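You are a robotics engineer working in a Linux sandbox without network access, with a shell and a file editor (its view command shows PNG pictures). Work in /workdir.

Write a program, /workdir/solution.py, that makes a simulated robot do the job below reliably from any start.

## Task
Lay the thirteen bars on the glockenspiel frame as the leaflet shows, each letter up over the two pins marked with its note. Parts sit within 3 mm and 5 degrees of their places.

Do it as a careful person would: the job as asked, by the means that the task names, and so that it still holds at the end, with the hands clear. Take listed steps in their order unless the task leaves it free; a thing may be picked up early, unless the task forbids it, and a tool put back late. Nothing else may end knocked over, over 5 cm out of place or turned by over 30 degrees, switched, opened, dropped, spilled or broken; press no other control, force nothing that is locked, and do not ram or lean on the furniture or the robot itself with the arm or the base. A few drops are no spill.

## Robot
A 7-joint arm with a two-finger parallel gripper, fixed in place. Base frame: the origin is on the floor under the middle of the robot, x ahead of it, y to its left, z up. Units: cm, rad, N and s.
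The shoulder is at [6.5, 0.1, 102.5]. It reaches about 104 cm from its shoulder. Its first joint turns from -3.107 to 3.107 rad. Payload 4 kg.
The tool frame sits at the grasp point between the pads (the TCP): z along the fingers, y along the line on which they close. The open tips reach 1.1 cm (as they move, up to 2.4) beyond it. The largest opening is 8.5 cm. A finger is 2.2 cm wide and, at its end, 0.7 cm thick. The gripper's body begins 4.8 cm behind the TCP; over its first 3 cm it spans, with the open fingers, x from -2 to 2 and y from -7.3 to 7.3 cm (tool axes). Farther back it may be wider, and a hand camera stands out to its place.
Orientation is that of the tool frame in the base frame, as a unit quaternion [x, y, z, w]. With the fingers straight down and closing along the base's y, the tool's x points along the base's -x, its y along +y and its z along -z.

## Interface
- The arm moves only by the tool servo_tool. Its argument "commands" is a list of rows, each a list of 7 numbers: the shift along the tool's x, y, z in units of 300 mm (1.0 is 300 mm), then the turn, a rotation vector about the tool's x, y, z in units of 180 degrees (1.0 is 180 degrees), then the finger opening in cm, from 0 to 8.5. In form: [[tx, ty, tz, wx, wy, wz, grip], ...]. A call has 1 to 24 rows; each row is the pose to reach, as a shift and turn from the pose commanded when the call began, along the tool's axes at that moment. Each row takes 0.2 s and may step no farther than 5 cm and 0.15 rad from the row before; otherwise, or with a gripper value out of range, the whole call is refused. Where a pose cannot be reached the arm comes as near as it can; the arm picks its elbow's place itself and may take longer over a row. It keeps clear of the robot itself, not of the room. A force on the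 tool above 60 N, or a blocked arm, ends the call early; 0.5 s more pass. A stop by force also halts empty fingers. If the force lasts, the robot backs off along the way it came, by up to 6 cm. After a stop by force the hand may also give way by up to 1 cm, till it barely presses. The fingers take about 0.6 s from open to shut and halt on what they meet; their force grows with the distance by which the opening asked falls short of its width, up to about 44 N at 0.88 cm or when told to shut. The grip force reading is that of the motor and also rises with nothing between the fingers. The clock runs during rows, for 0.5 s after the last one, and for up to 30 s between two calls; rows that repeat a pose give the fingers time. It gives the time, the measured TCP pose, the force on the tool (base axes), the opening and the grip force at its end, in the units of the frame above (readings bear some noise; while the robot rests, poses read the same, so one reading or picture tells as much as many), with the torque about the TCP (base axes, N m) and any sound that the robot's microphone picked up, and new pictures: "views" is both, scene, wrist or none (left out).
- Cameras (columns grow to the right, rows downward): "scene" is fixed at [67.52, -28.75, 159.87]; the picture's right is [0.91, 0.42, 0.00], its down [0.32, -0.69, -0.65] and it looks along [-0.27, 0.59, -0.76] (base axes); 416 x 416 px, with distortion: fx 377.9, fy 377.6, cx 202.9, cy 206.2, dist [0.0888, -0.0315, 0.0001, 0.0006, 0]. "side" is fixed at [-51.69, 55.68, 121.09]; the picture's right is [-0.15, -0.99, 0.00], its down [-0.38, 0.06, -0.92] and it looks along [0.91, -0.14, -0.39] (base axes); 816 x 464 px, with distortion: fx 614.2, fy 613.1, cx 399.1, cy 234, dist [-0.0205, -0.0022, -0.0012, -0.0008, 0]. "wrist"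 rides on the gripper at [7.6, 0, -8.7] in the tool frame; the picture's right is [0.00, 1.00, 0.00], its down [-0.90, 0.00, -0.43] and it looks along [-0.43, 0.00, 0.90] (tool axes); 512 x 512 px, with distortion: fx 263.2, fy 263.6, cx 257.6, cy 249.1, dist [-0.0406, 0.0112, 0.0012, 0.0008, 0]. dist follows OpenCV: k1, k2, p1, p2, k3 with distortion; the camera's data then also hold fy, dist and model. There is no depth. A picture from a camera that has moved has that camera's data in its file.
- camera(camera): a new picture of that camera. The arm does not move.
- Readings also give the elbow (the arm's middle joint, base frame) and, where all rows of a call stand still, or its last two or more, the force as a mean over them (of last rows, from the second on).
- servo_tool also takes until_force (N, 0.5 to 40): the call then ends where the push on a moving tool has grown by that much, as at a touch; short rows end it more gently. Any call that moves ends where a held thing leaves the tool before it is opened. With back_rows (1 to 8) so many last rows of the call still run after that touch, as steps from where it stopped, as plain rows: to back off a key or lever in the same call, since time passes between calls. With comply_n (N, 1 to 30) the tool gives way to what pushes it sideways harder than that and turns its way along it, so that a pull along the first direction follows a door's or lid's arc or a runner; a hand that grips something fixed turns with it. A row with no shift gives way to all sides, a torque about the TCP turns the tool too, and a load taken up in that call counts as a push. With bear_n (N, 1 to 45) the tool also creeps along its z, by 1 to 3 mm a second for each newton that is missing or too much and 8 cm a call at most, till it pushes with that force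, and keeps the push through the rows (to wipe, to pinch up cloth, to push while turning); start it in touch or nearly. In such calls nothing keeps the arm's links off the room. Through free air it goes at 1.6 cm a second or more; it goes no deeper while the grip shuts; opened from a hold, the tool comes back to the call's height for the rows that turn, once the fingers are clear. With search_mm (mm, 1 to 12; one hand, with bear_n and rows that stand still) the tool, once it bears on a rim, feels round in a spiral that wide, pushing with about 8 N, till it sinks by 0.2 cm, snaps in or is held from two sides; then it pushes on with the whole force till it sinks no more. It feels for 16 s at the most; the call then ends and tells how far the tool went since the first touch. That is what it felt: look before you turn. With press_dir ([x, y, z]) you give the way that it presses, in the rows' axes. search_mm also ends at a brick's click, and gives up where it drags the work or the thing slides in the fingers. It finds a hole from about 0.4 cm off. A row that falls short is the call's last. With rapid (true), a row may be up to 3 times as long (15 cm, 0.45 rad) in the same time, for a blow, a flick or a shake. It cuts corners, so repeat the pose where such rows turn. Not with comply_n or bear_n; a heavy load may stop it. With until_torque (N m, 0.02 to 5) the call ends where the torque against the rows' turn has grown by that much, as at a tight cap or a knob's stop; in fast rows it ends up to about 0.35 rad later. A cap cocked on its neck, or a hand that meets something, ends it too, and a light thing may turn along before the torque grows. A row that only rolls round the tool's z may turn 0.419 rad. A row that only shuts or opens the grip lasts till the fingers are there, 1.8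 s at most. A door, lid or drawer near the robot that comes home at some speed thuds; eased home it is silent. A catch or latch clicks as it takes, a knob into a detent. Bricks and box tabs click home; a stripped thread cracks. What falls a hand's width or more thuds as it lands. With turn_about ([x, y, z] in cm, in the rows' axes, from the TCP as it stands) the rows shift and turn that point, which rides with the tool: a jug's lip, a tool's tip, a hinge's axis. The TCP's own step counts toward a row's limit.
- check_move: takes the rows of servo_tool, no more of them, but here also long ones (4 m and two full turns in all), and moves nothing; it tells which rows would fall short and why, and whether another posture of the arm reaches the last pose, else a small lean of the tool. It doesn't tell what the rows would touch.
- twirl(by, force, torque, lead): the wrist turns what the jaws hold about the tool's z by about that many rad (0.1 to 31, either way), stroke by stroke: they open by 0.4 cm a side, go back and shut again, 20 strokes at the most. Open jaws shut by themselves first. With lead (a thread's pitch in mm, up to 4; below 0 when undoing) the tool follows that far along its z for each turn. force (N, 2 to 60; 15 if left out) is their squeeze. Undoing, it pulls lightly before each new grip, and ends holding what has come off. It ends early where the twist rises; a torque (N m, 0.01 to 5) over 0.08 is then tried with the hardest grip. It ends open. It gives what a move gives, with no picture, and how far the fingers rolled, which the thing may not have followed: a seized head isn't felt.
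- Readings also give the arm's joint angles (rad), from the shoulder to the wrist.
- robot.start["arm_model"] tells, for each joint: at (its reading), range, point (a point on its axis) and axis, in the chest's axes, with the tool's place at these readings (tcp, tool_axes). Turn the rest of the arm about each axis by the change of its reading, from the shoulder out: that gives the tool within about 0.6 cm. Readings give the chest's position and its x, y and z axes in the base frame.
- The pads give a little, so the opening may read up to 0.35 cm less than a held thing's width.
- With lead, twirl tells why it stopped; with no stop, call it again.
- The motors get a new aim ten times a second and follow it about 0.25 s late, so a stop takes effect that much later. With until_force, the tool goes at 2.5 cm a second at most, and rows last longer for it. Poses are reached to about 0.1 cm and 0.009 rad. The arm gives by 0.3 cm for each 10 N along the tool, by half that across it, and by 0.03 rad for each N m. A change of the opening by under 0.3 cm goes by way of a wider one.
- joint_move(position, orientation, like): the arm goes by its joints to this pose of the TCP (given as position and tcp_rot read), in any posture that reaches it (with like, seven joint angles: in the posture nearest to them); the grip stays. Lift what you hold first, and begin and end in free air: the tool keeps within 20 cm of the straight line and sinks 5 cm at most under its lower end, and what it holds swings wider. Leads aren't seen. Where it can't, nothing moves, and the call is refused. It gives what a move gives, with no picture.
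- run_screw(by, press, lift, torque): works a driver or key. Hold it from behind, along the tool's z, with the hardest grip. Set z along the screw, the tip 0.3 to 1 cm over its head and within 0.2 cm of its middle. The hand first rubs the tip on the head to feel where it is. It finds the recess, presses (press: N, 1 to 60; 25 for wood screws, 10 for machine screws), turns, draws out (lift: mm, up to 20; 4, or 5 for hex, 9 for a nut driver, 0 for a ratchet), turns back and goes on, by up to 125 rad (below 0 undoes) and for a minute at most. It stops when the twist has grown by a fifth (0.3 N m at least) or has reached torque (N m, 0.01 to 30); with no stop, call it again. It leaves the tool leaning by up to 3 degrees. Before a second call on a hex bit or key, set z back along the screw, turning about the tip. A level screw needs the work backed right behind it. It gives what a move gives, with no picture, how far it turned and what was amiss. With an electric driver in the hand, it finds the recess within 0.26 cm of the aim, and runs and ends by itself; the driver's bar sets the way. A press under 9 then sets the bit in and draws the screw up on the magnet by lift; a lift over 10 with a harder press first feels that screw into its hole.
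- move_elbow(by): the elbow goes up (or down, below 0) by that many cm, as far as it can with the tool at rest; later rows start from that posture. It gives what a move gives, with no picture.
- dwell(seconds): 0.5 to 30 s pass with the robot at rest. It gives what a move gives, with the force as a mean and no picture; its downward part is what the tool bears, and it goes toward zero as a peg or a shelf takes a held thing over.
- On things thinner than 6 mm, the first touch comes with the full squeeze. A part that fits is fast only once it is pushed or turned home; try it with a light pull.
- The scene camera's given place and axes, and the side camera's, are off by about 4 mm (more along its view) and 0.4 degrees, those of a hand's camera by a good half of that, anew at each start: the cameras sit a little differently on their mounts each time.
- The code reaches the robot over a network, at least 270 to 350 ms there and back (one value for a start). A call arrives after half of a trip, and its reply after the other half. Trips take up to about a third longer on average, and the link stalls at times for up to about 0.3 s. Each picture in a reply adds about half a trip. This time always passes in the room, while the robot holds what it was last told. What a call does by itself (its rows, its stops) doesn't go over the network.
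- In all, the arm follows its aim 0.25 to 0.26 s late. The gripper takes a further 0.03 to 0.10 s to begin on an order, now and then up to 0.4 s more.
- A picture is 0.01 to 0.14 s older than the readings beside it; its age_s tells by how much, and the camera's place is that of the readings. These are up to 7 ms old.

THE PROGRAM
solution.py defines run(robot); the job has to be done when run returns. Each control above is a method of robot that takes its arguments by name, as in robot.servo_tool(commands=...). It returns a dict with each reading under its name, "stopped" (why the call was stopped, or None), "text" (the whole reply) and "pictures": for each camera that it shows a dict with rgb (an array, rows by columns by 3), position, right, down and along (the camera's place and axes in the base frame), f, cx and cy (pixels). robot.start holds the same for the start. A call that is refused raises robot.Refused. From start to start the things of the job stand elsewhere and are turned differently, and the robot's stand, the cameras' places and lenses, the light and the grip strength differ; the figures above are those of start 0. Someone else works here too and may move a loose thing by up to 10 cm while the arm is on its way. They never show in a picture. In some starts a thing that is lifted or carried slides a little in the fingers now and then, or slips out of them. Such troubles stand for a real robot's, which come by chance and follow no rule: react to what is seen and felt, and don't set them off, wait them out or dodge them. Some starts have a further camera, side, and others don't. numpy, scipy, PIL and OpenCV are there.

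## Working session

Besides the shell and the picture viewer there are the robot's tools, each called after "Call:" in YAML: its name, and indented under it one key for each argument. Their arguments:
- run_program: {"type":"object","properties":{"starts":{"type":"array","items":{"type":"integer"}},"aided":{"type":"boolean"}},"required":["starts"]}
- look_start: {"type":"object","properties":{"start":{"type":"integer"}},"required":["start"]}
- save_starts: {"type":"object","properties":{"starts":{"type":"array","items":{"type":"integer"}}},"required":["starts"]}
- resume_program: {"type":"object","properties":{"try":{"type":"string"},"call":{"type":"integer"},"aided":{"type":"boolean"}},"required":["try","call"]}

Start 0 reads:
clock: 0.0
position: [0.02, 47.57, 101.26]
tcp_rot: [0.0, 1.0, 0.0, 0.0]
force: [-1.5, 0.6, 0.5]
wrist_torque: [-0.02, 0.02, -0.02]
finger_gap: 8.53
gripper_force: 0.1
joint angles: [1.686, 0.433, -0.012, 1.41, 0.005, 1.299, 1.443]
elbow: [4.29, 17.73, 140.89]
chest position: [-0.01, 0.01, 102.47]
chest axes: [[1.0, -0.0002, 0.0], [0.0002, 1.0, 0.0], [0.0, 0.0, 1.0]]
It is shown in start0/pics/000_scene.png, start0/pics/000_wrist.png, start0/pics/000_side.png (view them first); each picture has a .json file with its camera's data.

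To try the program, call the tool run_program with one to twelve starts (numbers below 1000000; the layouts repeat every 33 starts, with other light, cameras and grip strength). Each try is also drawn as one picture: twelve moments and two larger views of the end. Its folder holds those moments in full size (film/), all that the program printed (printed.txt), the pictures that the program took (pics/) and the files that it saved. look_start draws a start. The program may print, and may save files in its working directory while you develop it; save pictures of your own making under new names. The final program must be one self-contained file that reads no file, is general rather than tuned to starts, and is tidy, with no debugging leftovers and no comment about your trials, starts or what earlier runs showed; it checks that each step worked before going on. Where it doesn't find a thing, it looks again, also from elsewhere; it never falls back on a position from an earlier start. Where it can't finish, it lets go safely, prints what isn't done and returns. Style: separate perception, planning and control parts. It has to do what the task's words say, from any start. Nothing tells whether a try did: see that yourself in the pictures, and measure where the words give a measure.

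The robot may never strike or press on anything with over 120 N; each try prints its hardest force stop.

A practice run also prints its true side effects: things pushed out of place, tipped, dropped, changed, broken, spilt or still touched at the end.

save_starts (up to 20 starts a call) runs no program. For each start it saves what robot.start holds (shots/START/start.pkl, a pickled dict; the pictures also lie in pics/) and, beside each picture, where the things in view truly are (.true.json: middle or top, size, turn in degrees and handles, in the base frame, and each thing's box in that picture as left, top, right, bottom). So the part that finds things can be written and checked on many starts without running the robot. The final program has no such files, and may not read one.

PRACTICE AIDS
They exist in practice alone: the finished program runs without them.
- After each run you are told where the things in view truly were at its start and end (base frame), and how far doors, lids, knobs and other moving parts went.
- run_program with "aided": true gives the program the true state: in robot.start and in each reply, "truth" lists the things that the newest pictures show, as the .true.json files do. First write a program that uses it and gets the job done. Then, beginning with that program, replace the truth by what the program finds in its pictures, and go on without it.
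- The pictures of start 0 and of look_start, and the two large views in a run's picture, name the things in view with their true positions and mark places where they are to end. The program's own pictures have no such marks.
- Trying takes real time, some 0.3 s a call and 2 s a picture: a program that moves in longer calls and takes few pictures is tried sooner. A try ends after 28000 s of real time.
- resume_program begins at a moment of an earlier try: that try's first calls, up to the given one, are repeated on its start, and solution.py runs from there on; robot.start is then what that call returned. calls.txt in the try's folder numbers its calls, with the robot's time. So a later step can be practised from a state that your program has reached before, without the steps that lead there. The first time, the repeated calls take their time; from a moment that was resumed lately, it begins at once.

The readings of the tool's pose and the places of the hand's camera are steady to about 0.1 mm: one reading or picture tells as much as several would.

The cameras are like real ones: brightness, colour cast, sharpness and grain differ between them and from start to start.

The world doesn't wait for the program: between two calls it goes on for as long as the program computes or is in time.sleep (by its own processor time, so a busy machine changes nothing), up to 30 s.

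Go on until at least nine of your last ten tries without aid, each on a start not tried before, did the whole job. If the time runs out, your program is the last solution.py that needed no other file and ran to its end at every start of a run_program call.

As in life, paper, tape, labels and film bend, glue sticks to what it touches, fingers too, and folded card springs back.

```bash
cd /workdir; ls -laR . | head -50; nproc; free -g; python3 -c "import cv2, scipy, numpy; print(cv2.__version__, scipy.__version__, numpy.__version__)"; python3 --version; pip list 2>/dev/null
```

```text
.:
total 16
drwxr-xr-x  4 agent agent 4096 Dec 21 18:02 .
drwxr-xr-x 22 root  root  4096 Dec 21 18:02 ..
drwxr-xr-x  2 agent agent 4096 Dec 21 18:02 pics
drwxr-xr-x  3 agent agent 4096 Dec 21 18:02 start0

./pics:
total 8
drwxr-xr-x 2 agent agent 4096 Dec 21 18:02 .
drwxr-xr-x 4 agent agent 4096 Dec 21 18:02 ..

./start0:
total 12
drwxr-xr-x 3 agent agent 4096 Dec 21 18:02 .
drwxr-xr-x 4 agent agent 4096 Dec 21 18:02 ..
drwxr-xr-x 2 agent agent 4096 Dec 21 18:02 pics

./start0/pics:
total 1208
drwxr-xr-x 2 agent agent   4096 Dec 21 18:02 .
drwxr-xr-x 3 agent agent   4096 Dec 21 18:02 ..
-rw-r--r-- 1 agent agent    272 Jan  1  1970 000_scene.json
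-rw-r--r-- 1 agent agent 291580 Jan  1  1970 000_scene.png
-rw-r--r-- 1 agent agent    279 Jan  1  1970 000_side.json
-rw-r--r-- 1 agent agent 539523 Jan  1  1970 000_side.png
-rw-r--r-- 1 agent agent    273 Jan  1  1970 000_wrist.json
-rw-r--r-- 1 agent agent 379691 Jan  1  1970 000_wrist.png
2
               total        used        free      shared  buff/cache   available
Mem:               3           0           3           0           0           3
Swap:              0           0           0
4.12.0 1.16.1 2.3.5
Python 3.13.15
```

View /workdir/start0/pics/000_scene.png

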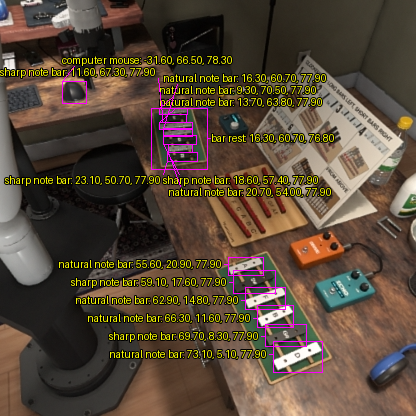

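View /workdir/start0/pics/000_wrist.png

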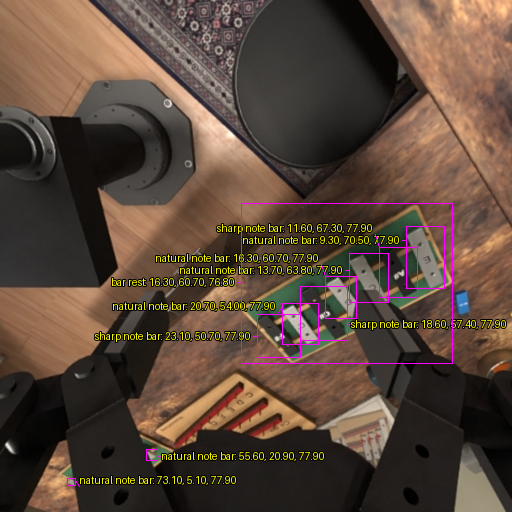

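View /workdir/start0/pics/000_side.png

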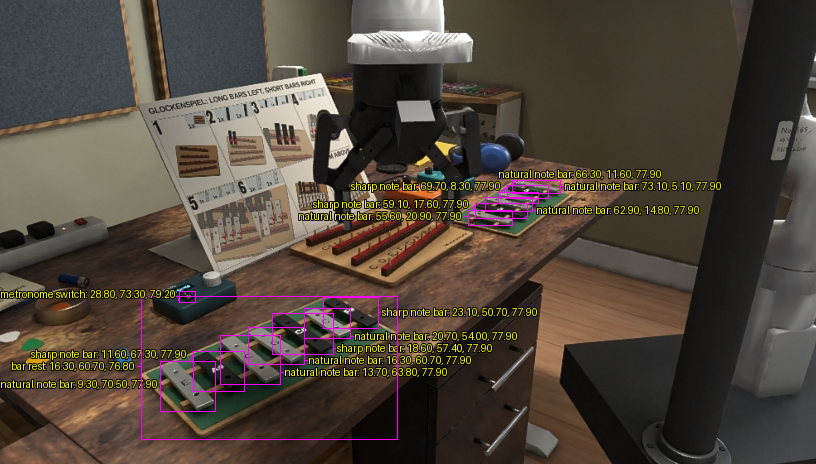

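Call:
save_starts:
  starts: [0,1,2,3,4,5,6,7,8,9,10,11]

```text
shots/0: start.pkl, pics/000_scene.true.json, pics/000_wrist.true.json, pics/000_side.true.json
shots/1: start.pkl, pics/000_scene.true.json, pics/000_wrist.true.json, pics/000_side.true.json
shots/2: start.pkl, pics/000_scene.true.json, pics/000_wrist.true.json, pics/000_side.true.json
shots/3: start.pkl, pics/000_scene.true.json, pics/000_wrist.true.json, pics/000_side.true.json
shots/4: start.pkl, pics/000_scene.true.json, pics/000_wrist.true.json, pics/000_side.true.json
shots/5: start.pkl, pics/000_scene.true.json, pics/000_wrist.true.json, pics/000_side.true.json
shots/6: start.pkl, pics/000_scene.true.json, pics/000_wrist.true.json, pics/000_side.true.json
shots/7: start.pkl, pics/000_scene.true.json, pics/000_wrist.true.json, pics/000_side.true.json
shots/8: start.pkl, pics/000_scene.true.json, pics/000_wrist.true.json, pics/000_side.true.json
shots/9: start.pkl, pics/000_scene.true.json, pics/000_wrist.true.json, pics/000_side.true.json
shots/10: start.pkl, pics/000_scene.true.json, pics/000_wrist.true.json, pics/000_side.true.json
shots/11: start.pkl, pics/000_scene.true.json, pics/000_wrist.true.json, pics/000_side.true.json
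```

```bash
cd /workdir; cat start0/pics/*.json; ls -R shots | head -40
```

```text
{"position": [67.52, -28.75, 159.87], "right": [0.9076, 0.4198, 0.0], "down": [0.3206, -0.6931, -0.6456], "along": [-0.271, 0.586, -0.7637], "f": 377.9, "cx": 202.9, "cy": 206.2, "fy": 377.6, "dist": [0.0888, -0.0315, 0.0001, 0.0006, 0], "model": "radial", "age_s": 0.048}{"position": [-51.69, 55.68, 121.09], "right": [-0.1501, -0.9887, 0.0], "down": [-0.3842, 0.0583, -0.9214], "along": [0.9109, -0.1383, -0.3886], "f": 614.2, "cx": 399.1, "cy": 234.0, "fy": 613.1, "dist": [-0.0205, -0.0022, -0.0012, -0.0008, 0], "model": "radial", "age_s": 0.049}{"position": [-7.51, 47.65, 110.05], "right": [0.0009, 1.0, -0.0001], "down": [0.9027, -0.0009, 0.4302], "along": [0.4302, -0.0004, -0.9027], "f": 263.2, "cx": 257.6, "cy": 249.1, "fy": 263.6, "dist": [-0.0406, 0.0112, 0.0012, 0.0008, 0], "model": "radial", "age_s": 0.035}shots:
0
1
10
11
2
3
4
5
6
7
8
9

shots/0:
pics
start.pkl

shots/0/pics:
000_scene.json
000_scene.png
000_scene.true.json
000_side.json
000_side.png
000_side.true.json
000_wrist.json
000_wrist.png
000_wrist.true.json

shots/1:
pics
start.pkl

shots/1/pics:
000_scene.json
000_scene.png
000_scene.true.json
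000_side.json
000_side.png
000_side.true.json
```

```bash
cd /workdir; cat shots/0/pics/000_scene.true.json; echo; cat shots/0/pics/000_side.true.json | head -c 3000; echo; python3 -c "
import pickle
d=pickle.load(open('shots/0/start.pkl','rb'))
for k,v in d.items():
    if k!='pictures': print(k, v)
for k,v in d['pictures'].items():
    print(k,{a:(b if a!='rgb' else b.shape) for a,b in v.items()})
"
```

```text
{"time_s": 0.0, "things": [{"name": "natural note bar", "centre": [13.7, 63.8, 77.9], "size": [2.0, 11.2, 0.5], "yaw": -57.0, "tilt": 0, "foot_top_z": [77.7, 78.2], "box": [159, 122, 192, 129]}, {"name": "sharp note bar", "centre": [18.6, 57.4, 77.9], "size": [2.0, 10.9, 0.5], "yaw": -55.0, "tilt": 0, "foot_top_z": [77.7, 78.2], "box": [163, 135, 196, 144]}, {"name": "natural note bar", "centre": [73.1, 5.1, 77.9], "size": [2.0, 10.6, 0.5], "yaw": -43.0, "tilt": 0, "foot_top_z": [77.7, 78.2], "box": [273, 341, 322, 372]}, {"name": "sharp note bar", "centre": [59.1, 17.6, 77.9], "size": [2.0, 10.3, 0.5], "yaw": -42.0, "tilt": 0, "foot_top_z": [77.7, 78.2], "box": [233, 270, 275, 293]}, {"name": "natural note bar", "centre": [9.3, 70.5, 77.9], "size": [2.0, 10.0, 0.5], "yaw": -57.0, "tilt": 0, "foot_top_z": [77.7, 78.2], "box": [159, 108, 187, 114]}, {"name": "natural note bar", "centre": [62.9, 14.8, 77.9], "size": [2.0, 9.7, 0.5], "yaw": -45.0, "tilt": 0, "foot_top_z": [77.7, 78.2], "box": [245, 287, 285, 309]}, {"name": "sharp note bar", "centre": [23.1, 50.7, 77.9], "size": [2.0, 9.4, 0.5], "yaw": -54.0, "tilt": 0, "foot_top_z": [77.7, 78.2], "box": [167, 152, 197, 161]}, {"name": "natural note bar", "centre": [16.3, 60.7, 77.9], "size": [2.0, 9.2, 0.5], "yaw": -52.0, "tilt": 0, "foot_top_z": [77.7, 78.2], "box": [163, 128, 192, 136]}, {"name": "sharp note bar",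 "centre": [69.7, 8.3, 77.9], "size": [2.0, 8.9, 0.5], "yaw": -46.0, "tilt": 0, "foot_top_z": [77.7, 78.2], "box": [265, 324, 306, 346]}, {"name": "natural note bar", "centre": [55.6, 20.9, 77.9], "size": [2.0, 8.6, 0.5], "yaw": -44.0, "tilt": 0, "foot_top_z": [77.7, 78.2], "box": [228, 257, 263, 275]}, {"name": "sharp note bar", "centre": [11.6, 67.3, 77.9], "size": [2.0, 8.4, 0.5], "yaw": -54.0, "tilt": 0, "foot_top_z": [77.7, 78.2], "box": [162, 114, 186, 122]}, {"name": "natural note bar", "centre": [66.3, 11.6, 77.9], "size": [2.0, 8.2, 0.5], "yaw": -42.0, "tilt": 0, "foot_top_z": [77.7, 78.2], "box": [257, 305, 293, 327]}, {"name": "natural note bar", "centre": [20.7, 54.0, 77.9], "size": [2.0, 7.9, 0.5], "yaw": -57.0, "tilt": 0, "foot_top_z": [77.7, 78.2], "box": [168, 144, 192, 152]}, {"name": "bar rest", "centre": [16.3, 60.7, 76.8], "size": [29.0, 15.0, 1.7], "yaw": -55.0, "tilt": 0, "foot_top_z": [76.0, 77.7], "box": [151, 108, 207, 169]}, {"name": "computer mouse", "centre": [-31.6, 66.5, 78.3], "size": [8.6, 12.4, 4.6], "yaw": 53.0, "tilt": 0, "foot_top_z": [76.0, 80.6], "box": [62, 81, 86, 103]}, {"name": "metronome switch", "centre": [28.8, 73.3, 79.2], "handles": [[29.2, 73.7, 79.5]], "moves": "turns", "axis": [-0.71, 0.71, 0.0], "pivot": [28.8, 73.3, 79.0], "now": -12.0, "shut_open": [-12.0, 12.0]}]}
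{"time_s": 0.0, "things": [{"name": "natural note bar", "centre": [13.7, 63.8, 77.9], "size": [2.0, 11.2, 0.5], "yaw": -57.0, "tilt": 0, "foot_top_z": [77.7, 78.2], "box": [220, 335, 280, 384]}, {"name": "sharp note bar", "centre": [18.6, 57.4, 77.9], "size": [2.0, 10.9, 0.5], "yaw": -55.0, "tilt": 0, "foot_top_z": [77.7, 78.2], "box": [272, 313, 333, 354]}, {"name": "natural note bar", "centre": [73.1, 5.1, 77.9], "size": [2.0, 10.6, 0.5], "yaw": -43.0, "tilt": 0, "foot_top_z": [77.7, 78.2], "box": [512, 180, 560, 193]}, {"name": "sharp note bar", "centre": [59.1, 17.6, 77.9], "size": [2.0, 10.3, 0.5], "yaw": -42.0, "tilt": 0, "foot_top_z": [77.7, 78.2], "box": [475, 203, 527, 218]}, {"name": "natural note bar", "centre": [9.3, 70.5, 77.9], "size": [2.0, 10.0, 0.5], "yaw": -57.0, "tilt": 0, "foot_top_z": [77.7, 78.2], "box": [160, 361, 215, 411]}, {"name": "natural note bar", "centre": [62.9, 14.8, 77.9], "size": [2.0, 9.7, 0.5], "yaw": -45.0, "tilt": 0, "foot_top_z": [77.7, 78.2], "box": [485, 197, 532, 211]}, {"name": "sharp note bar", "centre": [23.1, 50.7, 77.9], "size": [2.0, 9.4, 0.5], "yaw": -54.0, "tilt": 0, "foot_top_z": [77.7, 78.2], "box": [323, 297, 378, 328]}, {"name": "natural note bar", "centre": [16.3, 60.7, 77.9], "size": [2.0, 9.2, 0.5], "yaw": -52.0, "tilt": 0, "foot_top_z": [77.7, 78.2], "box": [248, 327, 304, 364]}, {"name": "sharp note bar", "centre": [69.7, 8.3, 77.9], "size": [2.0, 8.9, 0.5], "yaw": -46.0, "tilt": 0, "foot_top_z": [77.7, 78.2], "box": [507, 185, 548, 198]}, {"name": "natural note bar", "centre": [55.6, 20.9, 77.9], "size": [2.0, 8.6, 0.5], "yaw": -44.0, "tilt": 0, "foot_top_z": [77.7, 78.2], "box": [468, 210, 512, 225]}, {"name": "sharp note bar", "centre": [11.6, 67.3, 77.9], "size": [2.0, 8.4, 0.5], "yaw": -54.0, "tilt": 0, "foot_top_z":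 [77.7, 78.2], "box": [193, 351, 244, 391]}, {"name": "natural note bar", "centre": [66.3, 11.6, 77.9], "size": [2.0, 8.2, 0.5], "yaw": -42.0, "tilt": 0, "foot_top_z": [77.7, 78.2], "box": [498, 192, 538, 203]}, {"name": "natural note bar", "centre": [20.7, 54.0, 77.9], "size": [2.0, 7.9, 0.5], "yaw": -57.0, "tilt": 0, "foot_top_z": [77.7, 78.2], "box": [304, 308, 350, 338]}, {"name": "bar rest", "centre": [16.3, 60.7, 76.8], "size": [29.0, 15.0, 1.7], "yaw": -55.0, "tilt": 0, "foot_top_z": [76.0, 77.7], "box": [141, 296, 397, 439]}, {"name": "computer mouse", "centre": [-31.6, 66.5, 78.3], "size": [8.6, 12.4, 4.6], "yaw": 53.0, "tilt": 0, "foot_top_z": [76.0, 80.6]}, {"name": "metronome switch", "centre": [28.8, 73.3, 79.2], "handles": [[29.2, 73.7, 79.5]], "moves": "turns", "axis": [-0.71, 0.71, 0.0], "pivot": [28.8, 73.3, 79.0], "now": -12.0, "shut_open": [-12.0, 12.0], "box": [179, 291, 195, 302]}]}
stopped None
text clock: 0.0
position: [0.02, 47.57, 101.26]
tcp_rot: [0.0, 1.0, 0.0, 0.0]
force: [-1.5, 0.6, 0.5]
wrist_torque: [-0.02, 0.02, -0.02]
finger_gap: 8.53
gripper_force: 0.1
joint angles: [1.686, 0.433, -0.012, 1.41, 0.005, 1.299, 1.443]
elbow: [4.29, 17.73, 140.89]
chest position: [-0.01, 0.01, 102.47]
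chest axes: [[1.0, -0.0002, 0.0], [0.0002, 1.0, 0.0], [0.0, 0.0, 1.0]]
clock 0.0
position [0.02, 47.57, 101.26]
tcp_rot [0.0, 1.0, 0.0, 0.0]
force [-1.5, 0.6, 0.5]
wrist_torque [-0.02, 0.02, -0.02]
finger_gap 8.53
gripper_force 0.1
joint angles [1.686, 0.433, -0.012, 1.41, 0.005, 1.299, 1.443]
elbow [4.29, 17.73, 140.89]
chest position [-0.01, 0.01, 102.47]
chest axes [[1.0, -0.0002, 0.0], [0.0002, 1.0, 0.0], [0.0, 0.0, 1.0]]
arm_model {'at': [1.68581, 0.43337, -0.01187, 1.41058, 0.00506, 1.29783, 1.44356], 'range': [[-3.05433, 3.05433], [-2.19911, 2.19911], [-3.05433, 3.05433], [0.03491, 2.53073], [-3.05433, 3.05433], [-2.04204, 2.04204], [-3.05433, 3.05433]], 'point': [[6.0, 0.0, -12.84], [6.53, 0.06, 0.0], [6.15, 8.91, 19.09], [4.51, 17.6, 38.19], [1.33, 37.43, 32.57], [0.02, 47.55, 29.72], [0.0, 47.55, 12.97]], 'axis': [[0.0, 0.0, 1.0], [-0.9934, -0.1147, 0.0], [0.0482, -0.4171, -0.9076], [-0.9921, -0.1254, 0.005], [0.1221, -0.9552, 0.2696], [-0.9919, -0.1267, 0.0], [0.0, 0.0001, 1.0]], 'slides': [False, False, False, False, False, False, False], 'tcp': [0.0, 47.55, -1.23], 'tool_axes': [[-1.0, 0.0002, 0.0], [0.0002, 1.0, -0.0001], [0.0, -0.0001, -1.0]]}
scene {'position': array([ 67.52, -28.75, 159.87]), 'right': array([0.9076, 0.4198, 0.    ]), 'down': array([ 0.3206, -0.6931, -0.6456]), 'along': array([-0.271 ,  0.586 , -0.7637]), 'f': 377.9, 'cx': 202.9, 'cy': 206.2, 'fy': 377.6, 'dist': array([ 0.0888, -0.0315,  0.0001,  0.0006,  0.    ]), 'model': 'radial', 'age_s': 0.048, 'rgb': (416, 416, 3)}
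wrist {'position': array([ -7.51,  47.65, 110.05]), 'right': array([ 9.e-04,  1.e+00, -1.e-04]), 'down': array([ 9.027e-01, -9.000e-04,  4.302e-01]), 'along': array([ 4.302e-01, -4.000e-04, -9.027e-01]), 'f': 263.2, 'cx': 257.6, 'cy': 249.1, 'fy': 263.6, 'dist': array([-0.0406,  0.0112,  0.0012,  0.0008,  0.    ]), 'model': 'radial', 'age_s': 0.035, 'rgb': (512, 512, 3)}
side {'position': array([-51.69,  55.68, 121.09]), 'right': array([-0.1501, -0.9887,  0.    ]), 'down': array([-0.3842,  0.0583, -0.9214]), 'along': array([ 0.9109, -0.1383, -0.3886]), 'f': 614.2, 'cx': 399.1, 'cy': 234.0, 'fy': 613.1, 'dist': array([-0.0205, -0.0022, -0.0012, -0.0008,  0.    ]), 'model': 'radial', 'age_s': 0.049, 'rgb': (464, 816, 3)}
```

```bash
cd /workdir; mkdir -p dev; python3 -c "
import cv2, numpy as np
a=cv2.imread('shots/0/pics/000_side.png')
cv2.imwrite('dev/a.png', cv2.resize(a[60:330,120:480],None,fx=4,fy=4,interpolation=cv2.INTER_CUBIC))
ims=[cv2.imread(f'shots/{i}/pics/000_scene.png') for i in range(12)]
print([i.shape for i in ims])
ims=[cv2.resize(i,(416,416)) for i in ims]
cv2.imwrite('dev/b.png', np.vstack([np.hstack(ims[r*4:r*4+4]) for r in range(3)]))
ims=[cv2.imread(f'shots/{i}/pics/000_wrist.png') for i in range(12)]
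print([i.shape for i in ims])
ims=[cv2.resize(i,(416,416)) for i in ims]
cv2.imwrite('dev/c.png', np.vstack([np.hstack(ims[r*4:r*4+4]) for r in range(3)]))
"
```

```text
[(416, 416, 3), (416, 416, 3), (416, 416, 3), (416, 416, 3), (416, 416, 3), (416, 416, 3), (416, 416, 3), (416, 416, 3), (416, 416, 3), (416, 416, 3), (416, 416, 3), (416, 416, 3)]
[(512, 512, 3), (512, 512, 3), (512, 512, 3), (512, 512, 3), (512, 512, 3), (512, 512, 3), (512, 512, 3), (512, 512, 3), (512, 512, 3), (512, 512, 3), (512, 512, 3), (512, 512, 3)]
```

View /workdir/dev/a.png

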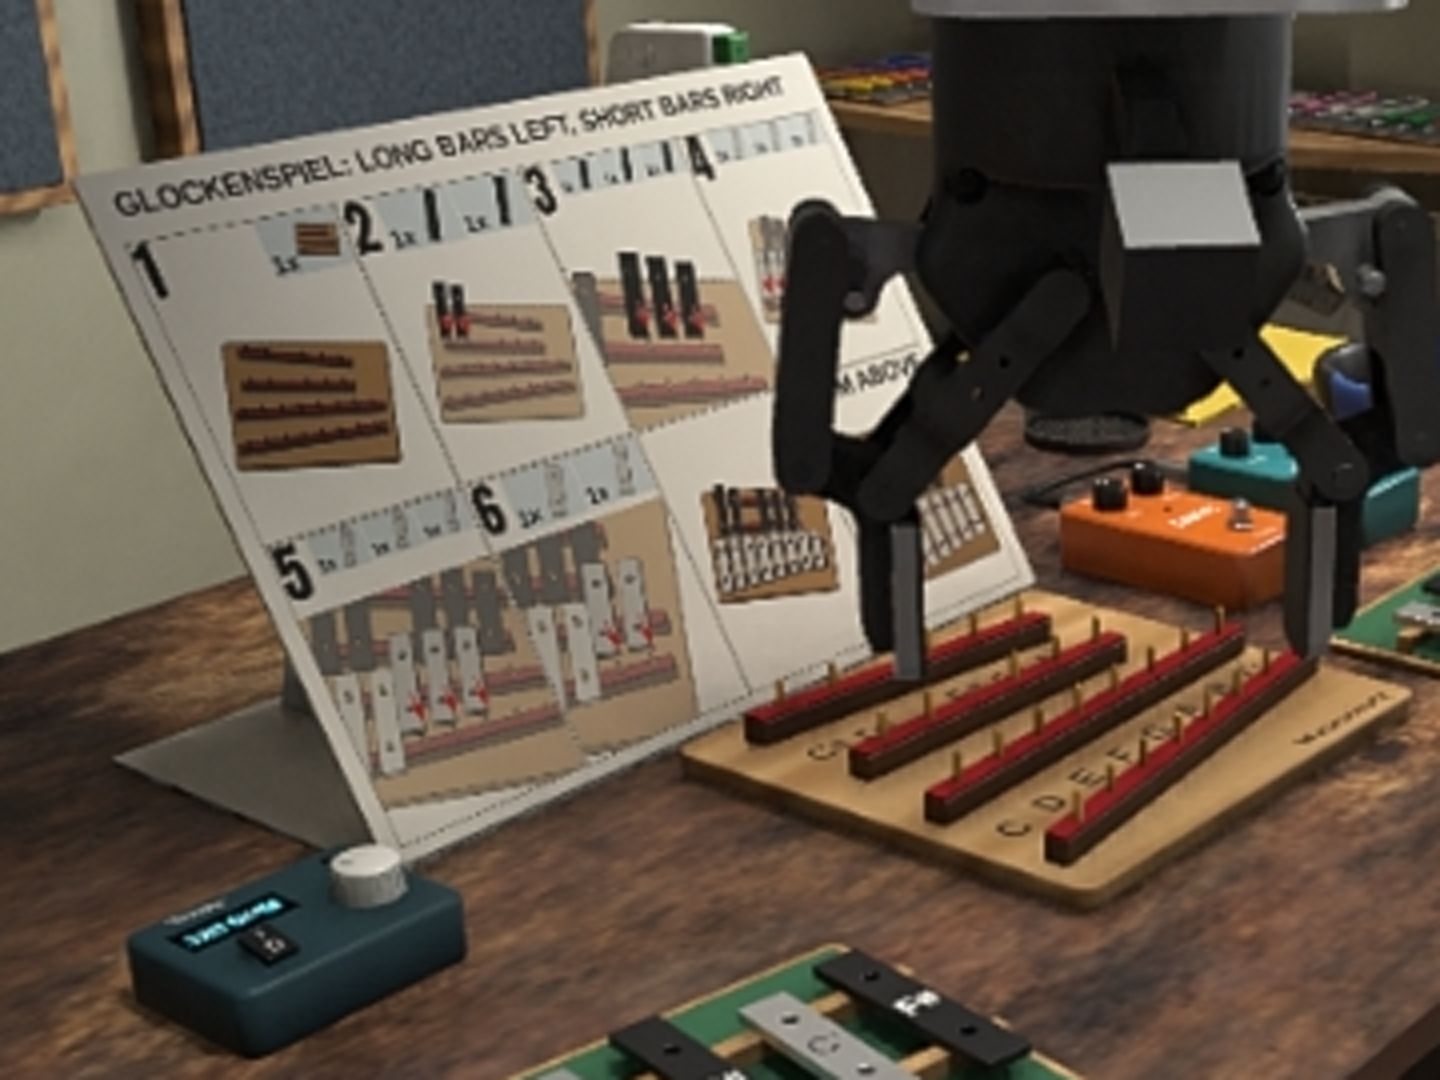

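View /workdir/dev/b.png

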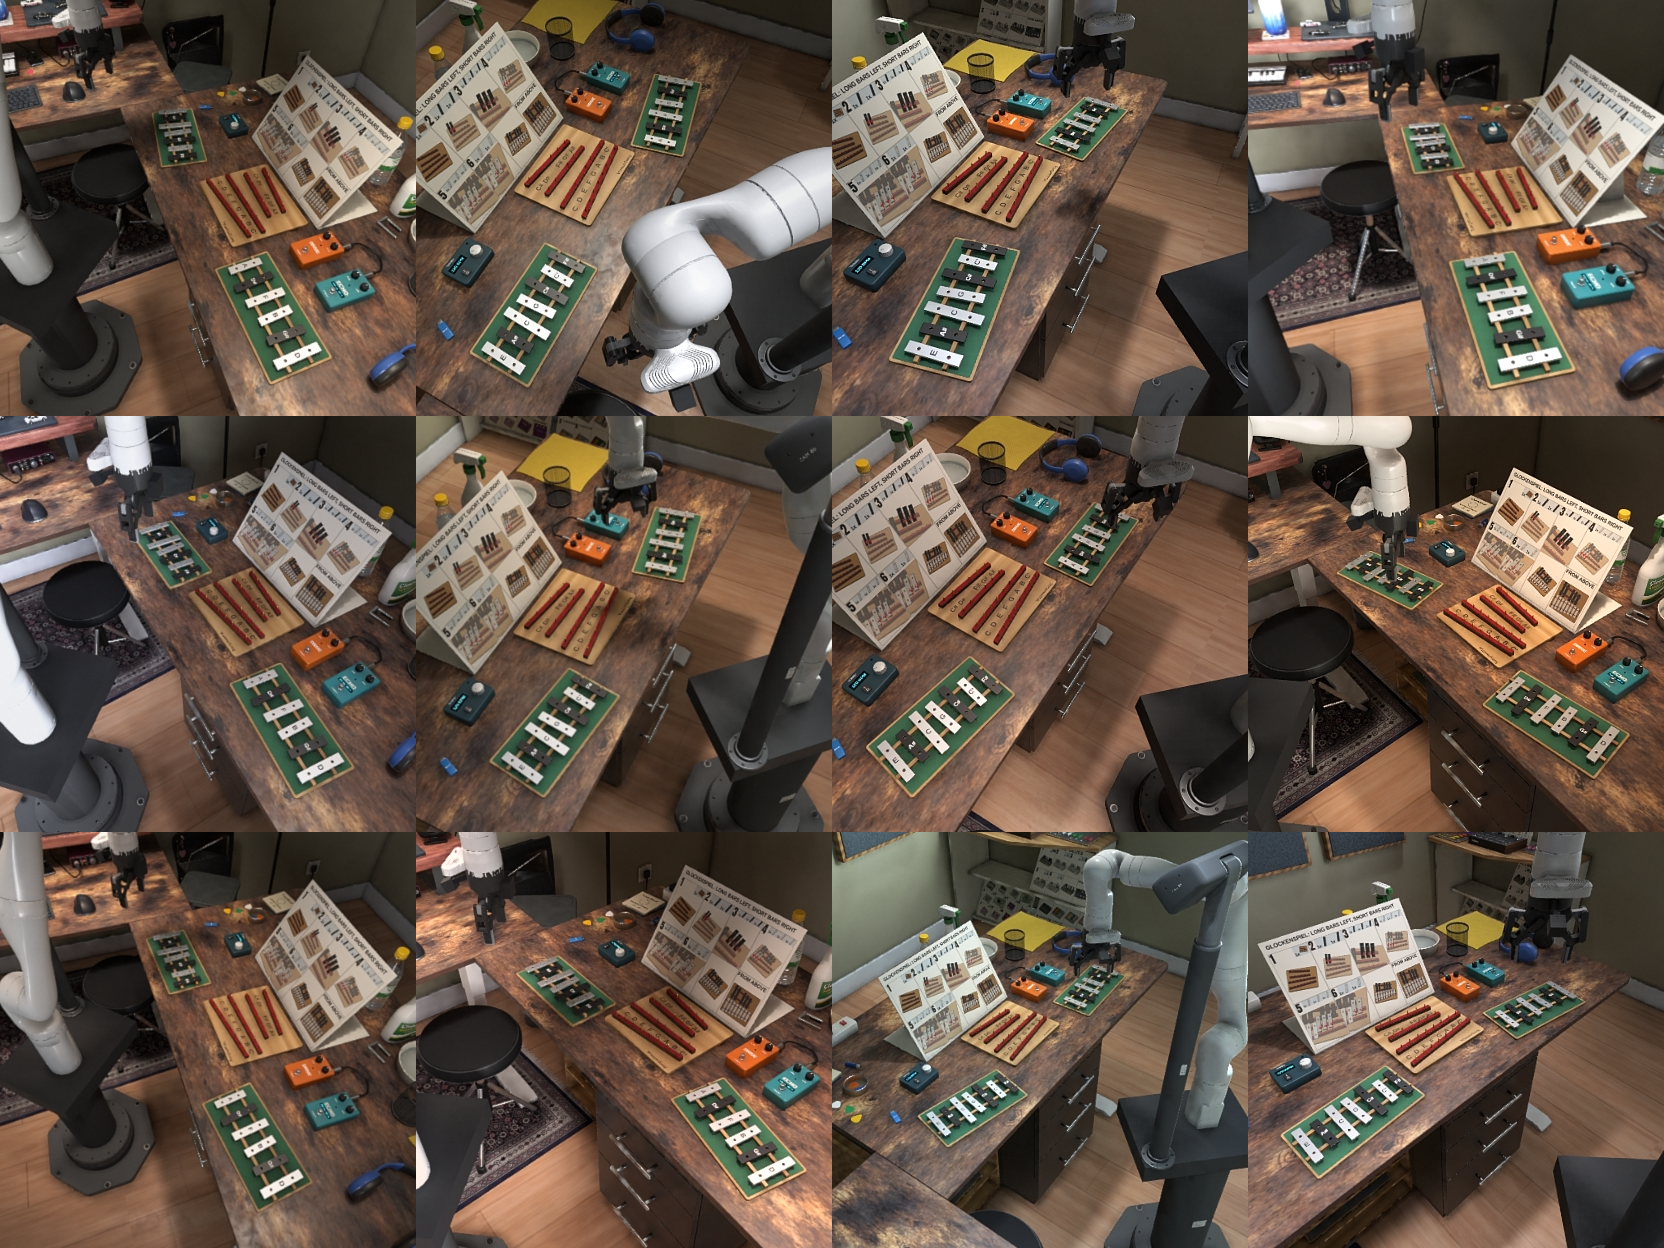

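View /workdir/dev/c.png

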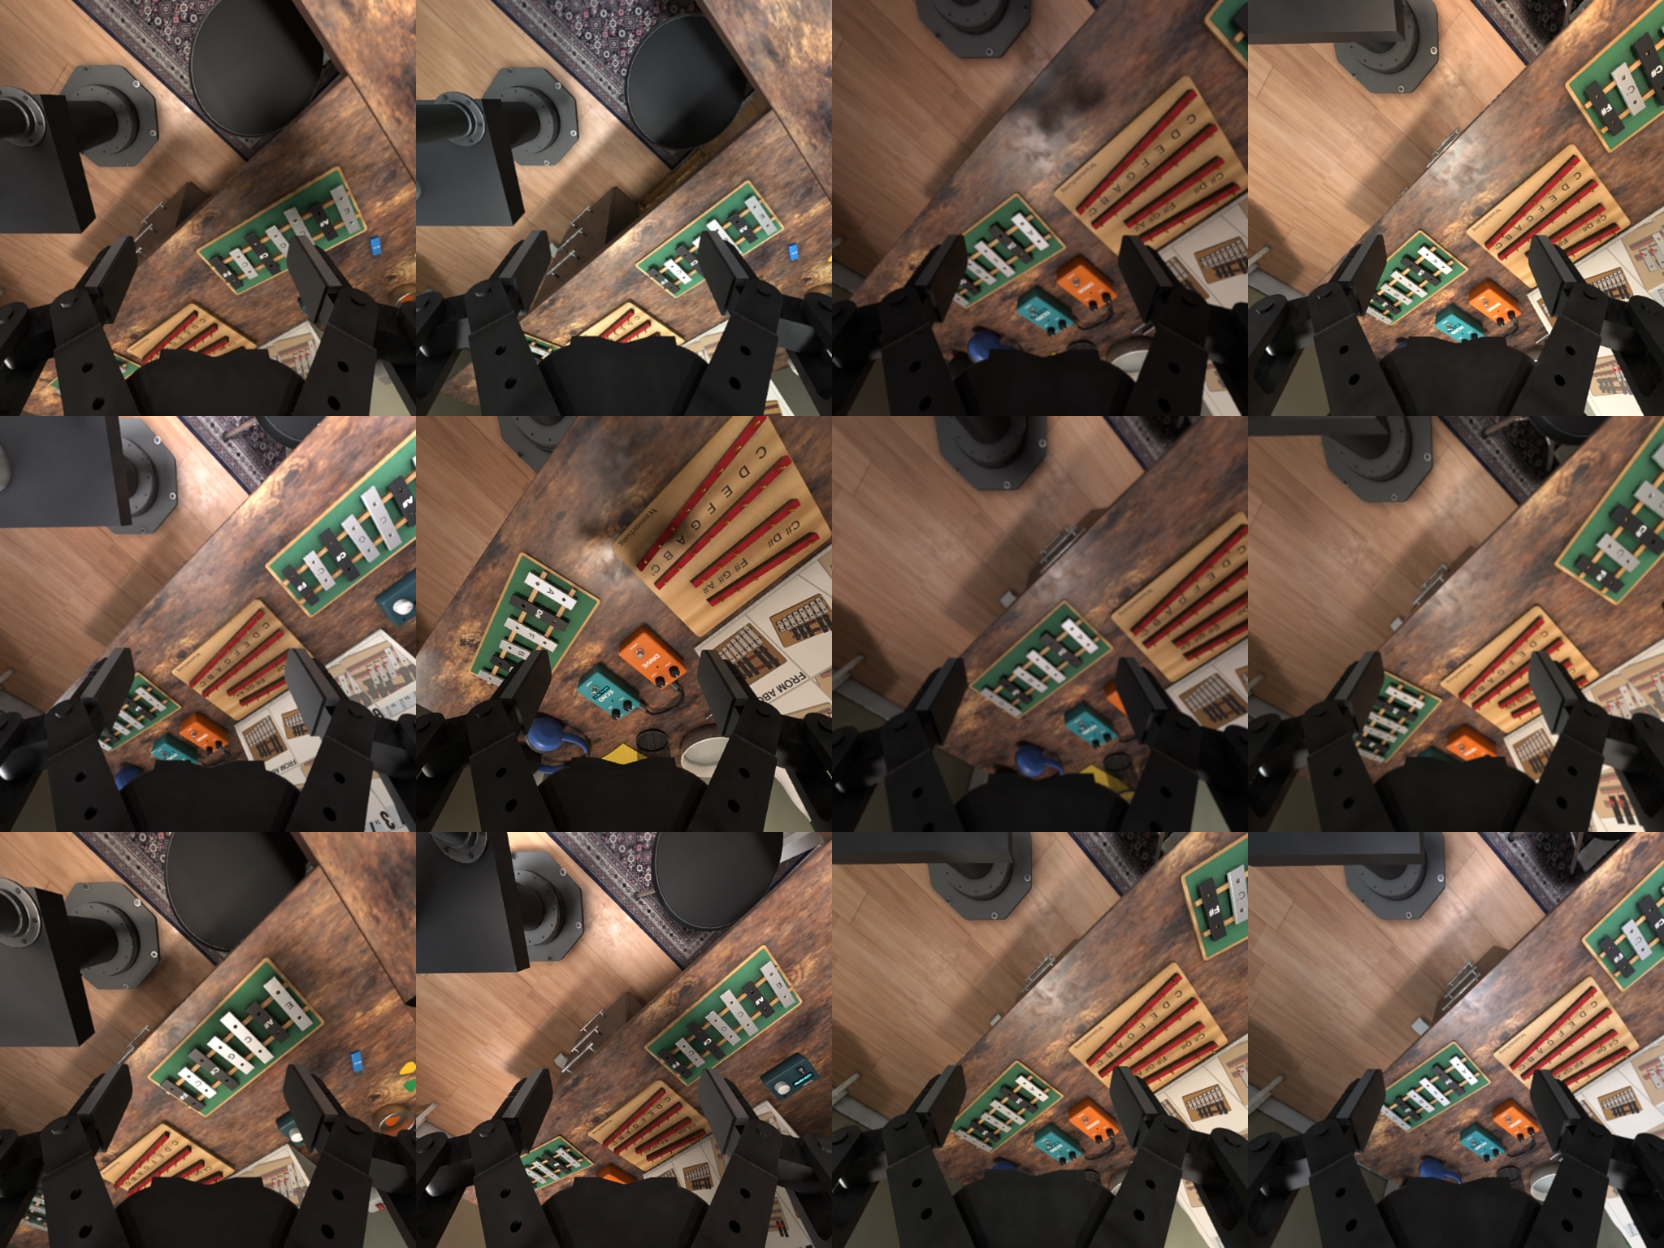

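```bash
cd /workdir; cat > dev/truth.py <<'E'
import json,glob,pickle,sys
import numpy as np
def truth(s):
    out={}
    for f in glob.glob(f'/workdir/shots/{s}/pics/*.true.json'):
        for t in json.load(open(f))['things']:
            t=dict(t); t.pop('box',None)
            out[(t['name'],tuple(t['centre']))]=t
    return list(out.values())
if __name__=='__main__':
  for s in map(int,sys.argv[1:]):
    d=pickle.load(open(f'/workdir/shots/{s}/start.pkl','rb'))
    print('---',s,d['position'],d['tcp_rot'],d['joint angles'],d['chest position'],list(d['pictures']), d['pictures']['scene']['position'], d['pictures']['wrist']['f'])
    for t in truth(s):
        print('  ',t['name'],t['centre'],t.get('size'),t.get('yaw'),t.get('tilt'),t.get('foot_top_z'))
E
python3 dev/truth.py 0 1 2 5 10
```

```text
--- 0 [0.02, 47.57, 101.26] [0.0, 1.0, 0.0, 0.0] [1.686, 0.433, -0.012, 1.41, 0.005, 1.299, 1.443] [-0.01, 0.01, 102.47] ['scene', 'wrist', 'side'] [ 67.52 -28.75 159.87] 263.2
   natural note bar [13.7, 63.8, 77.9] [2.0, 11.2, 0.5] -57.0 0 [77.7, 78.2]
   sharp note bar [18.6, 57.4, 77.9] [2.0, 10.9, 0.5] -55.0 0 [77.7, 78.2]
   natural note bar [73.1, 5.1, 77.9] [2.0, 10.6, 0.5] -43.0 0 [77.7, 78.2]
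   sharp note bar [59.1, 17.6, 77.9] [2.0, 10.3, 0.5] -42.0 0 [77.7, 78.2]
   natural note bar [9.3, 70.5, 77.9] [2.0, 10.0, 0.5] -57.0 0 [77.7, 78.2]
   natural note bar [62.9, 14.8, 77.9] [2.0, 9.7, 0.5] -45.0 0 [77.7, 78.2]
   sharp note bar [23.1, 50.7, 77.9] [2.0, 9.4, 0.5] -54.0 0 [77.7, 78.2]
   natural note bar [16.3, 60.7, 77.9] [2.0, 9.2, 0.5] -52.0 0 [77.7, 78.2]
   sharp note bar [69.7, 8.3, 77.9] [2.0, 8.9, 0.5] -46.0 0 [77.7, 78.2]
   natural note bar [55.6, 20.9, 77.9] [2.0, 8.6, 0.5] -44.0 0 [77.7, 78.2]
   sharp note bar [11.6, 67.3, 77.9] [2.0, 8.4, 0.5] -54.0 0 [77.7, 78.2]
   natural note bar [66.3, 11.6, 77.9] [2.0, 8.2, 0.5] -42.0 0 [77.7, 78.2]
   natural note bar [20.7, 54.0, 77.9] [2.0, 7.9, 0.5] -57.0 0 [77.7, 78.2]
   bar rest [16.3, 60.7, 76.8] [29.0, 15.0, 1.7] -55.0 0 [76.0, 77.7]
   computer mouse [-31.6, 66.5, 78.3] [8.6, 12.4, 4.6] 53.0 0 [76.0, 80.6]
   metronome switch [28.8, 73.3, 79.2] None None None None
--- 1 [-0.94, 45.98, 104.78] [0.0, 1.0, 0.0, 0.0] [1.651, 0.384, -0.101, 1.375, 0.038, 1.384, 1.389] [-0.01, 0.02, 102.47] ['scene', 'wrist', 'side'] [-13.2   55.41 171.  ] 263.2
   natural note bar [17.0, 66.3, 77.9] [2.0, 11.2, 0.5] -48.0 0 [77.7, 78.2]
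   sharp note bar [22.9, 60.8, 77.9] [2.0, 10.9, 0.5] -46.0 0 [77.7, 78.2]
   natural note bar [75.2, 8.9, 77.9] [2.0, 10.6, 0.5] -33.0 0 [77.7, 78.2]
   sharp note bar [59.1, 18.7, 77.9] [2.0, 10.3, 0.5] -31.0 0 [77.7, 78.2]
   natural note bar [11.6, 72.3, 77.9] [2.0, 10.0, 0.5] -48.0 0 [77.7, 78.2]
   natural note bar [63.4, 16.6, 77.9] [2.0, 9.7, 0.5] -34.0 0 [77.7, 78.2]
   sharp note bar [28.3, 54.8, 77.9] [2.0, 9.4, 0.5] -45.0 0 [77.7, 78.2]
   natural note bar [20.1, 63.6, 77.9] [2.0, 9.2, 0.5] -43.0 0 [77.7, 78.2]
   sharp note bar [71.2, 11.5, 77.9] [2.0, 8.9, 0.5] -36.0 0 [77.7, 78.2]
   natural note bar [55.2, 21.3, 77.9] [2.0, 8.6, 0.5] -34.0 0 [77.7, 78.2]
   sharp note bar [14.4, 69.4, 77.9] [2.0, 8.4, 0.5] -45.0 0 [77.7, 78.2]
   natural note bar [67.3, 14.1, 77.9] [2.0, 8.2, 0.5] -31.0 0 [77.7, 78.2]
   natural note bar [25.5, 57.7, 77.9] [2.0, 7.9, 0.5] -48.0 0 [77.7, 78.2]
   bar rest [20.1, 63.6, 76.8] [29.0, 15.0, 1.7] -46.0 0 [76.0, 77.7]
--- 2 [47.06, 27.23, 102.05] [0.0, 1.0, 0.0, 0.0] [0.412, 0.478, -0.281, 1.335, 0.131, 1.346, 2.45] [-0.01, 0.02, 102.48] ['scene', 'wrist', 'side'] [-28.24  65.29 148.57] 263.2
   natural note bar [18.7, 63.9, 77.9] [2.0, 11.2, 0.5] -36.0 0 [77.7, 78.2]
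   sharp note bar [25.6, 59.7, 77.9] [2.0, 10.9, 0.5] -35.0 0 [77.7, 78.2]
   natural note bar [76.3, 7.1, 77.9] [2.0, 10.6, 0.5] -51.0 0 [77.7, 78.2]
   sharp note bar [64.1, 21.5, 77.9] [2.0, 10.3, 0.5] -49.0 0 [77.7, 78.2]
   natural note bar [12.2, 68.7, 77.9] [2.0, 10.0, 0.5] -36.0 0 [77.7, 78.2]
   natural note bar [67.5, 18.2, 77.9] [2.0, 9.7, 0.5] -52.0 0 [77.7, 78.2]
   sharp note bar [32.1, 54.9, 77.9] [2.0, 9.4, 0.5] -33.0 0 [77.7, 78.2]
   natural note bar [22.3, 61.9, 77.9] [2.0, 9.2, 0.5] -32.0 0 [77.7, 78.2]
   sharp note bar [73.3, 10.8, 77.9] [2.0, 8.9, 0.5] -54.0 0 [77.7, 78.2]
   natural note bar [61.2, 25.1, 77.9] [2.0, 8.6, 0.5] -52.0 0 [77.7, 78.2]
   sharp note bar [15.6, 66.4, 77.9] [2.0, 8.4, 0.5] -33.0 0 [77.7, 78.2]
   natural note bar [70.4, 14.5, 77.9] [2.0, 8.2, 0.5] -49.0 0 [77.7, 78.2]
   natural note bar [28.8, 57.2, 77.9] [2.0, 7.9, 0.5] -36.0 0 [77.7, 78.2]
   glockenspiel frame [53.0, 46.0, 77.9] [25.6, 22.8, 3.9] -45.0 0 [76.0, 79.9]
   drive pedal footswitch [71.4, 33.9, 80.6] None None None None
   bar rest [68.7, 16.1, 76.8] [29.0, 15.0, 1.7] -52.0 0 [76.0, 77.7]
--- 5 [46.72, 27.74, 102.38] [0.0, 1.0, 0.0, 0.0] [0.422, 0.478, -0.284, 1.326, 0.133, 1.356, 2.436] [-0.02, -0.01, 102.48] ['scene', 'wrist', 'side'] [-49.91  62.26 188.95] 263.2
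   natural note bar [9.5, 58.5, 77.9] [2.0, 11.2, 0.5] -54.0 0 [77.7, 78.2]
   sharp note bar [14.7, 52.4, 77.9] [2.0, 10.9, 0.5] -53.0 0 [77.7, 78.2]
   natural note bar [69.8, 2.9, 77.9] [2.0, 10.6, 0.5] -34.0 0 [77.7, 78.2]
   sharp note bar [54.0, 13.1, 77.9] [2.0, 10.3, 0.5] -32.0 0 [77.7, 78.2]
   natural note bar [4.8, 65.1, 77.9] [2.0, 10.0, 0.5] -54.0 0 [77.7, 78.2]
   natural note bar [58.2, 10.9, 77.9] [2.0, 9.7, 0.5] -35.0 0 [77.7, 78.2]
   sharp note bar [19.5, 45.9, 77.9] [2.0, 9.4, 0.5] -51.0 0 [77.7, 78.2]
   natural note bar [12.2, 55.6, 77.9] [2.0, 9.2, 0.5] -50.0 0 [77.7, 78.2]
   sharp note bar [65.9, 5.6, 77.9] [2.0, 8.9, 0.5] -37.0 0 [77.7, 78.2]
   natural note bar [50.1, 15.7, 77.9] [2.0, 8.6, 0.5] -35.0 0 [77.7, 78.2]
   sharp note bar [7.3, 61.9, 77.9] [2.0, 8.4, 0.5] -51.0 0 [77.7, 78.2]
   natural note bar [62.1, 8.2, 77.9] [2.0, 8.2, 0.5] -32.0 0 [77.7, 78.2]
   natural note bar [17.0, 49.0, 77.9] [2.0, 7.9, 0.5] -54.0 0 [77.7, 78.2]
   drive pedal footswitch [60.7, 30.3, 80.6] None None None None
   glockenspiel frame [42.4, 42.4, 77.9] [25.6, 22.8, 3.9] -45.0 0 [76.0, 79.9]
   drive gain knob [64.6, 36.6, 80.3] None None None None
--- 10 [35.95, 26.72, 107.32] [0.0, 1.0, 0.0, 0.0] [0.59, 0.227, -0.173, 1.515, 0.04, 1.403, 2.375] [0.02, -0.01, 102.5] ['scene', 'wrist', 'side'] [-93.26  65.9  198.63] 263.2
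   natural note bar [16.2, 67.9, 77.9] [2.0, 11.2, 0.5] -60.0 0 [77.7, 78.2]
   sharp note bar [20.7, 61.2, 77.9] [2.0, 10.9, 0.5] -59.0 0 [77.7, 78.2]
   natural note bar [77.8, 9.5, 77.9] [2.0, 10.6, 0.5] -42.0 0 [77.7, 78.2]
   sharp note bar [63.7, 21.8, 77.9] [2.0, 10.3, 0.5] -41.0 0 [77.7, 78.2]
   natural note bar [12.2, 74.9, 77.9] [2.0, 10.0, 0.5] -60.0 0 [77.7, 78.2]
   natural note bar [67.5, 19.1, 77.9] [2.0, 9.7, 0.5] -44.0 0 [77.7, 78.2]
   sharp note bar [24.7, 54.2, 77.9] [2.0, 9.4, 0.5] -57.0 0 [77.7, 78.2]
   natural note bar [18.6, 64.6, 77.9] [2.0, 9.2, 0.5] -56.0 0 [77.7, 78.2]
   sharp note bar [74.4, 12.7, 77.9] [2.0, 8.9, 0.5] -45.0 0 [77.7, 78.2]
   natural note bar [60.2, 25.0, 77.9] [2.0, 8.6, 0.5] -44.0 0 [77.7, 78.2]
   sharp note bar [14.3, 71.4, 77.9] [2.0, 8.4, 0.5] -57.0 0 [77.7, 78.2]
   natural note bar [71.0, 15.9, 77.9] [2.0, 8.2, 0.5] -41.0 0 [77.7, 78.2]
   natural note bar [22.6, 57.6, 77.9] [2.0, 7.9, 0.5] -60.0 0 [77.7, 78.2]
   glockenspiel frame [49.5, 49.5, 77.9] [25.6, 22.8, 3.9] -45.0 0 [76.0, 79.9]
   drive pedal footswitch [67.8, 37.4, 80.6] None None None None
```

Call:
look_start:
  start: 5

```text
clock: 0.0
position: [46.72, 27.74, 102.38]
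tcp_rot: [0.0, 1.0, 0.0, 0.0]
force: [-0.1, 0.1, 0.3]
wrist_torque: [-0.01, -0.02, 0.03]
finger_gap: 8.52
gripper_force: 0.2
joint angles: [0.422, 0.478, -0.284, 1.326, 0.133, 1.356, 2.436]
elbow: [23.77, 7.24, 139.93]
chest position: [-0.02, -0.01, 102.48]
chest axes: [[1.0, -0.0002, 0.0], [0.0002, 1.0, 0.0], [0.0, 0.0, 1.0]]
pictures: runs/002_start5/pics/000_scene.png, runs/002_start5/pics/000_wrist.png, runs/002_start5/pics/000_side.png
```

View /workdir/runs/002_start5/pics/000_wrist.png

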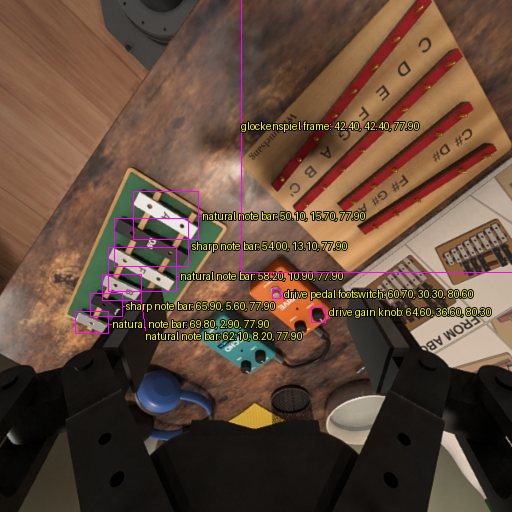

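Call:
save_starts:
  starts: [12,13,14,15,16,17,18,19,20,21,22]

```text
shots/12: start.pkl, pics/000_scene.true.json, pics/000_wrist.true.json, pics/000_side.true.json
shots/13: start.pkl, pics/000_scene.true.json, pics/000_wrist.true.json, pics/000_side.true.json
shots/14: start.pkl, pics/000_scene.true.json, pics/000_wrist.true.json, pics/000_side.true.json
shots/15: start.pkl, pics/000_scene.true.json, pics/000_wrist.true.json, pics/000_side.true.json
shots/16: start.pkl, pics/000_scene.true.json, pics/000_wrist.true.json, pics/000_side.true.json
shots/17: start.pkl, pics/000_scene.true.json, pics/000_wrist.true.json, pics/000_side.true.json
shots/18: start.pkl, pics/000_scene.true.json, pics/000_wrist.true.json, pics/000_side.true.json
shots/19: start.pkl, pics/000_scene.true.json, pics/000_wrist.true.json, pics/000_side.true.json
shots/20: start.pkl, pics/000_scene.true.json, pics/000_wrist.true.json, pics/000_side.true.json
shots/21: start.pkl, pics/000_scene.true.json, pics/000_wrist.true.json, pics/000_side.true.json
shots/22: start.pkl, pics/000_scene.true.json, pics/000_wrist.true.json, pics/000_side.true.json
```

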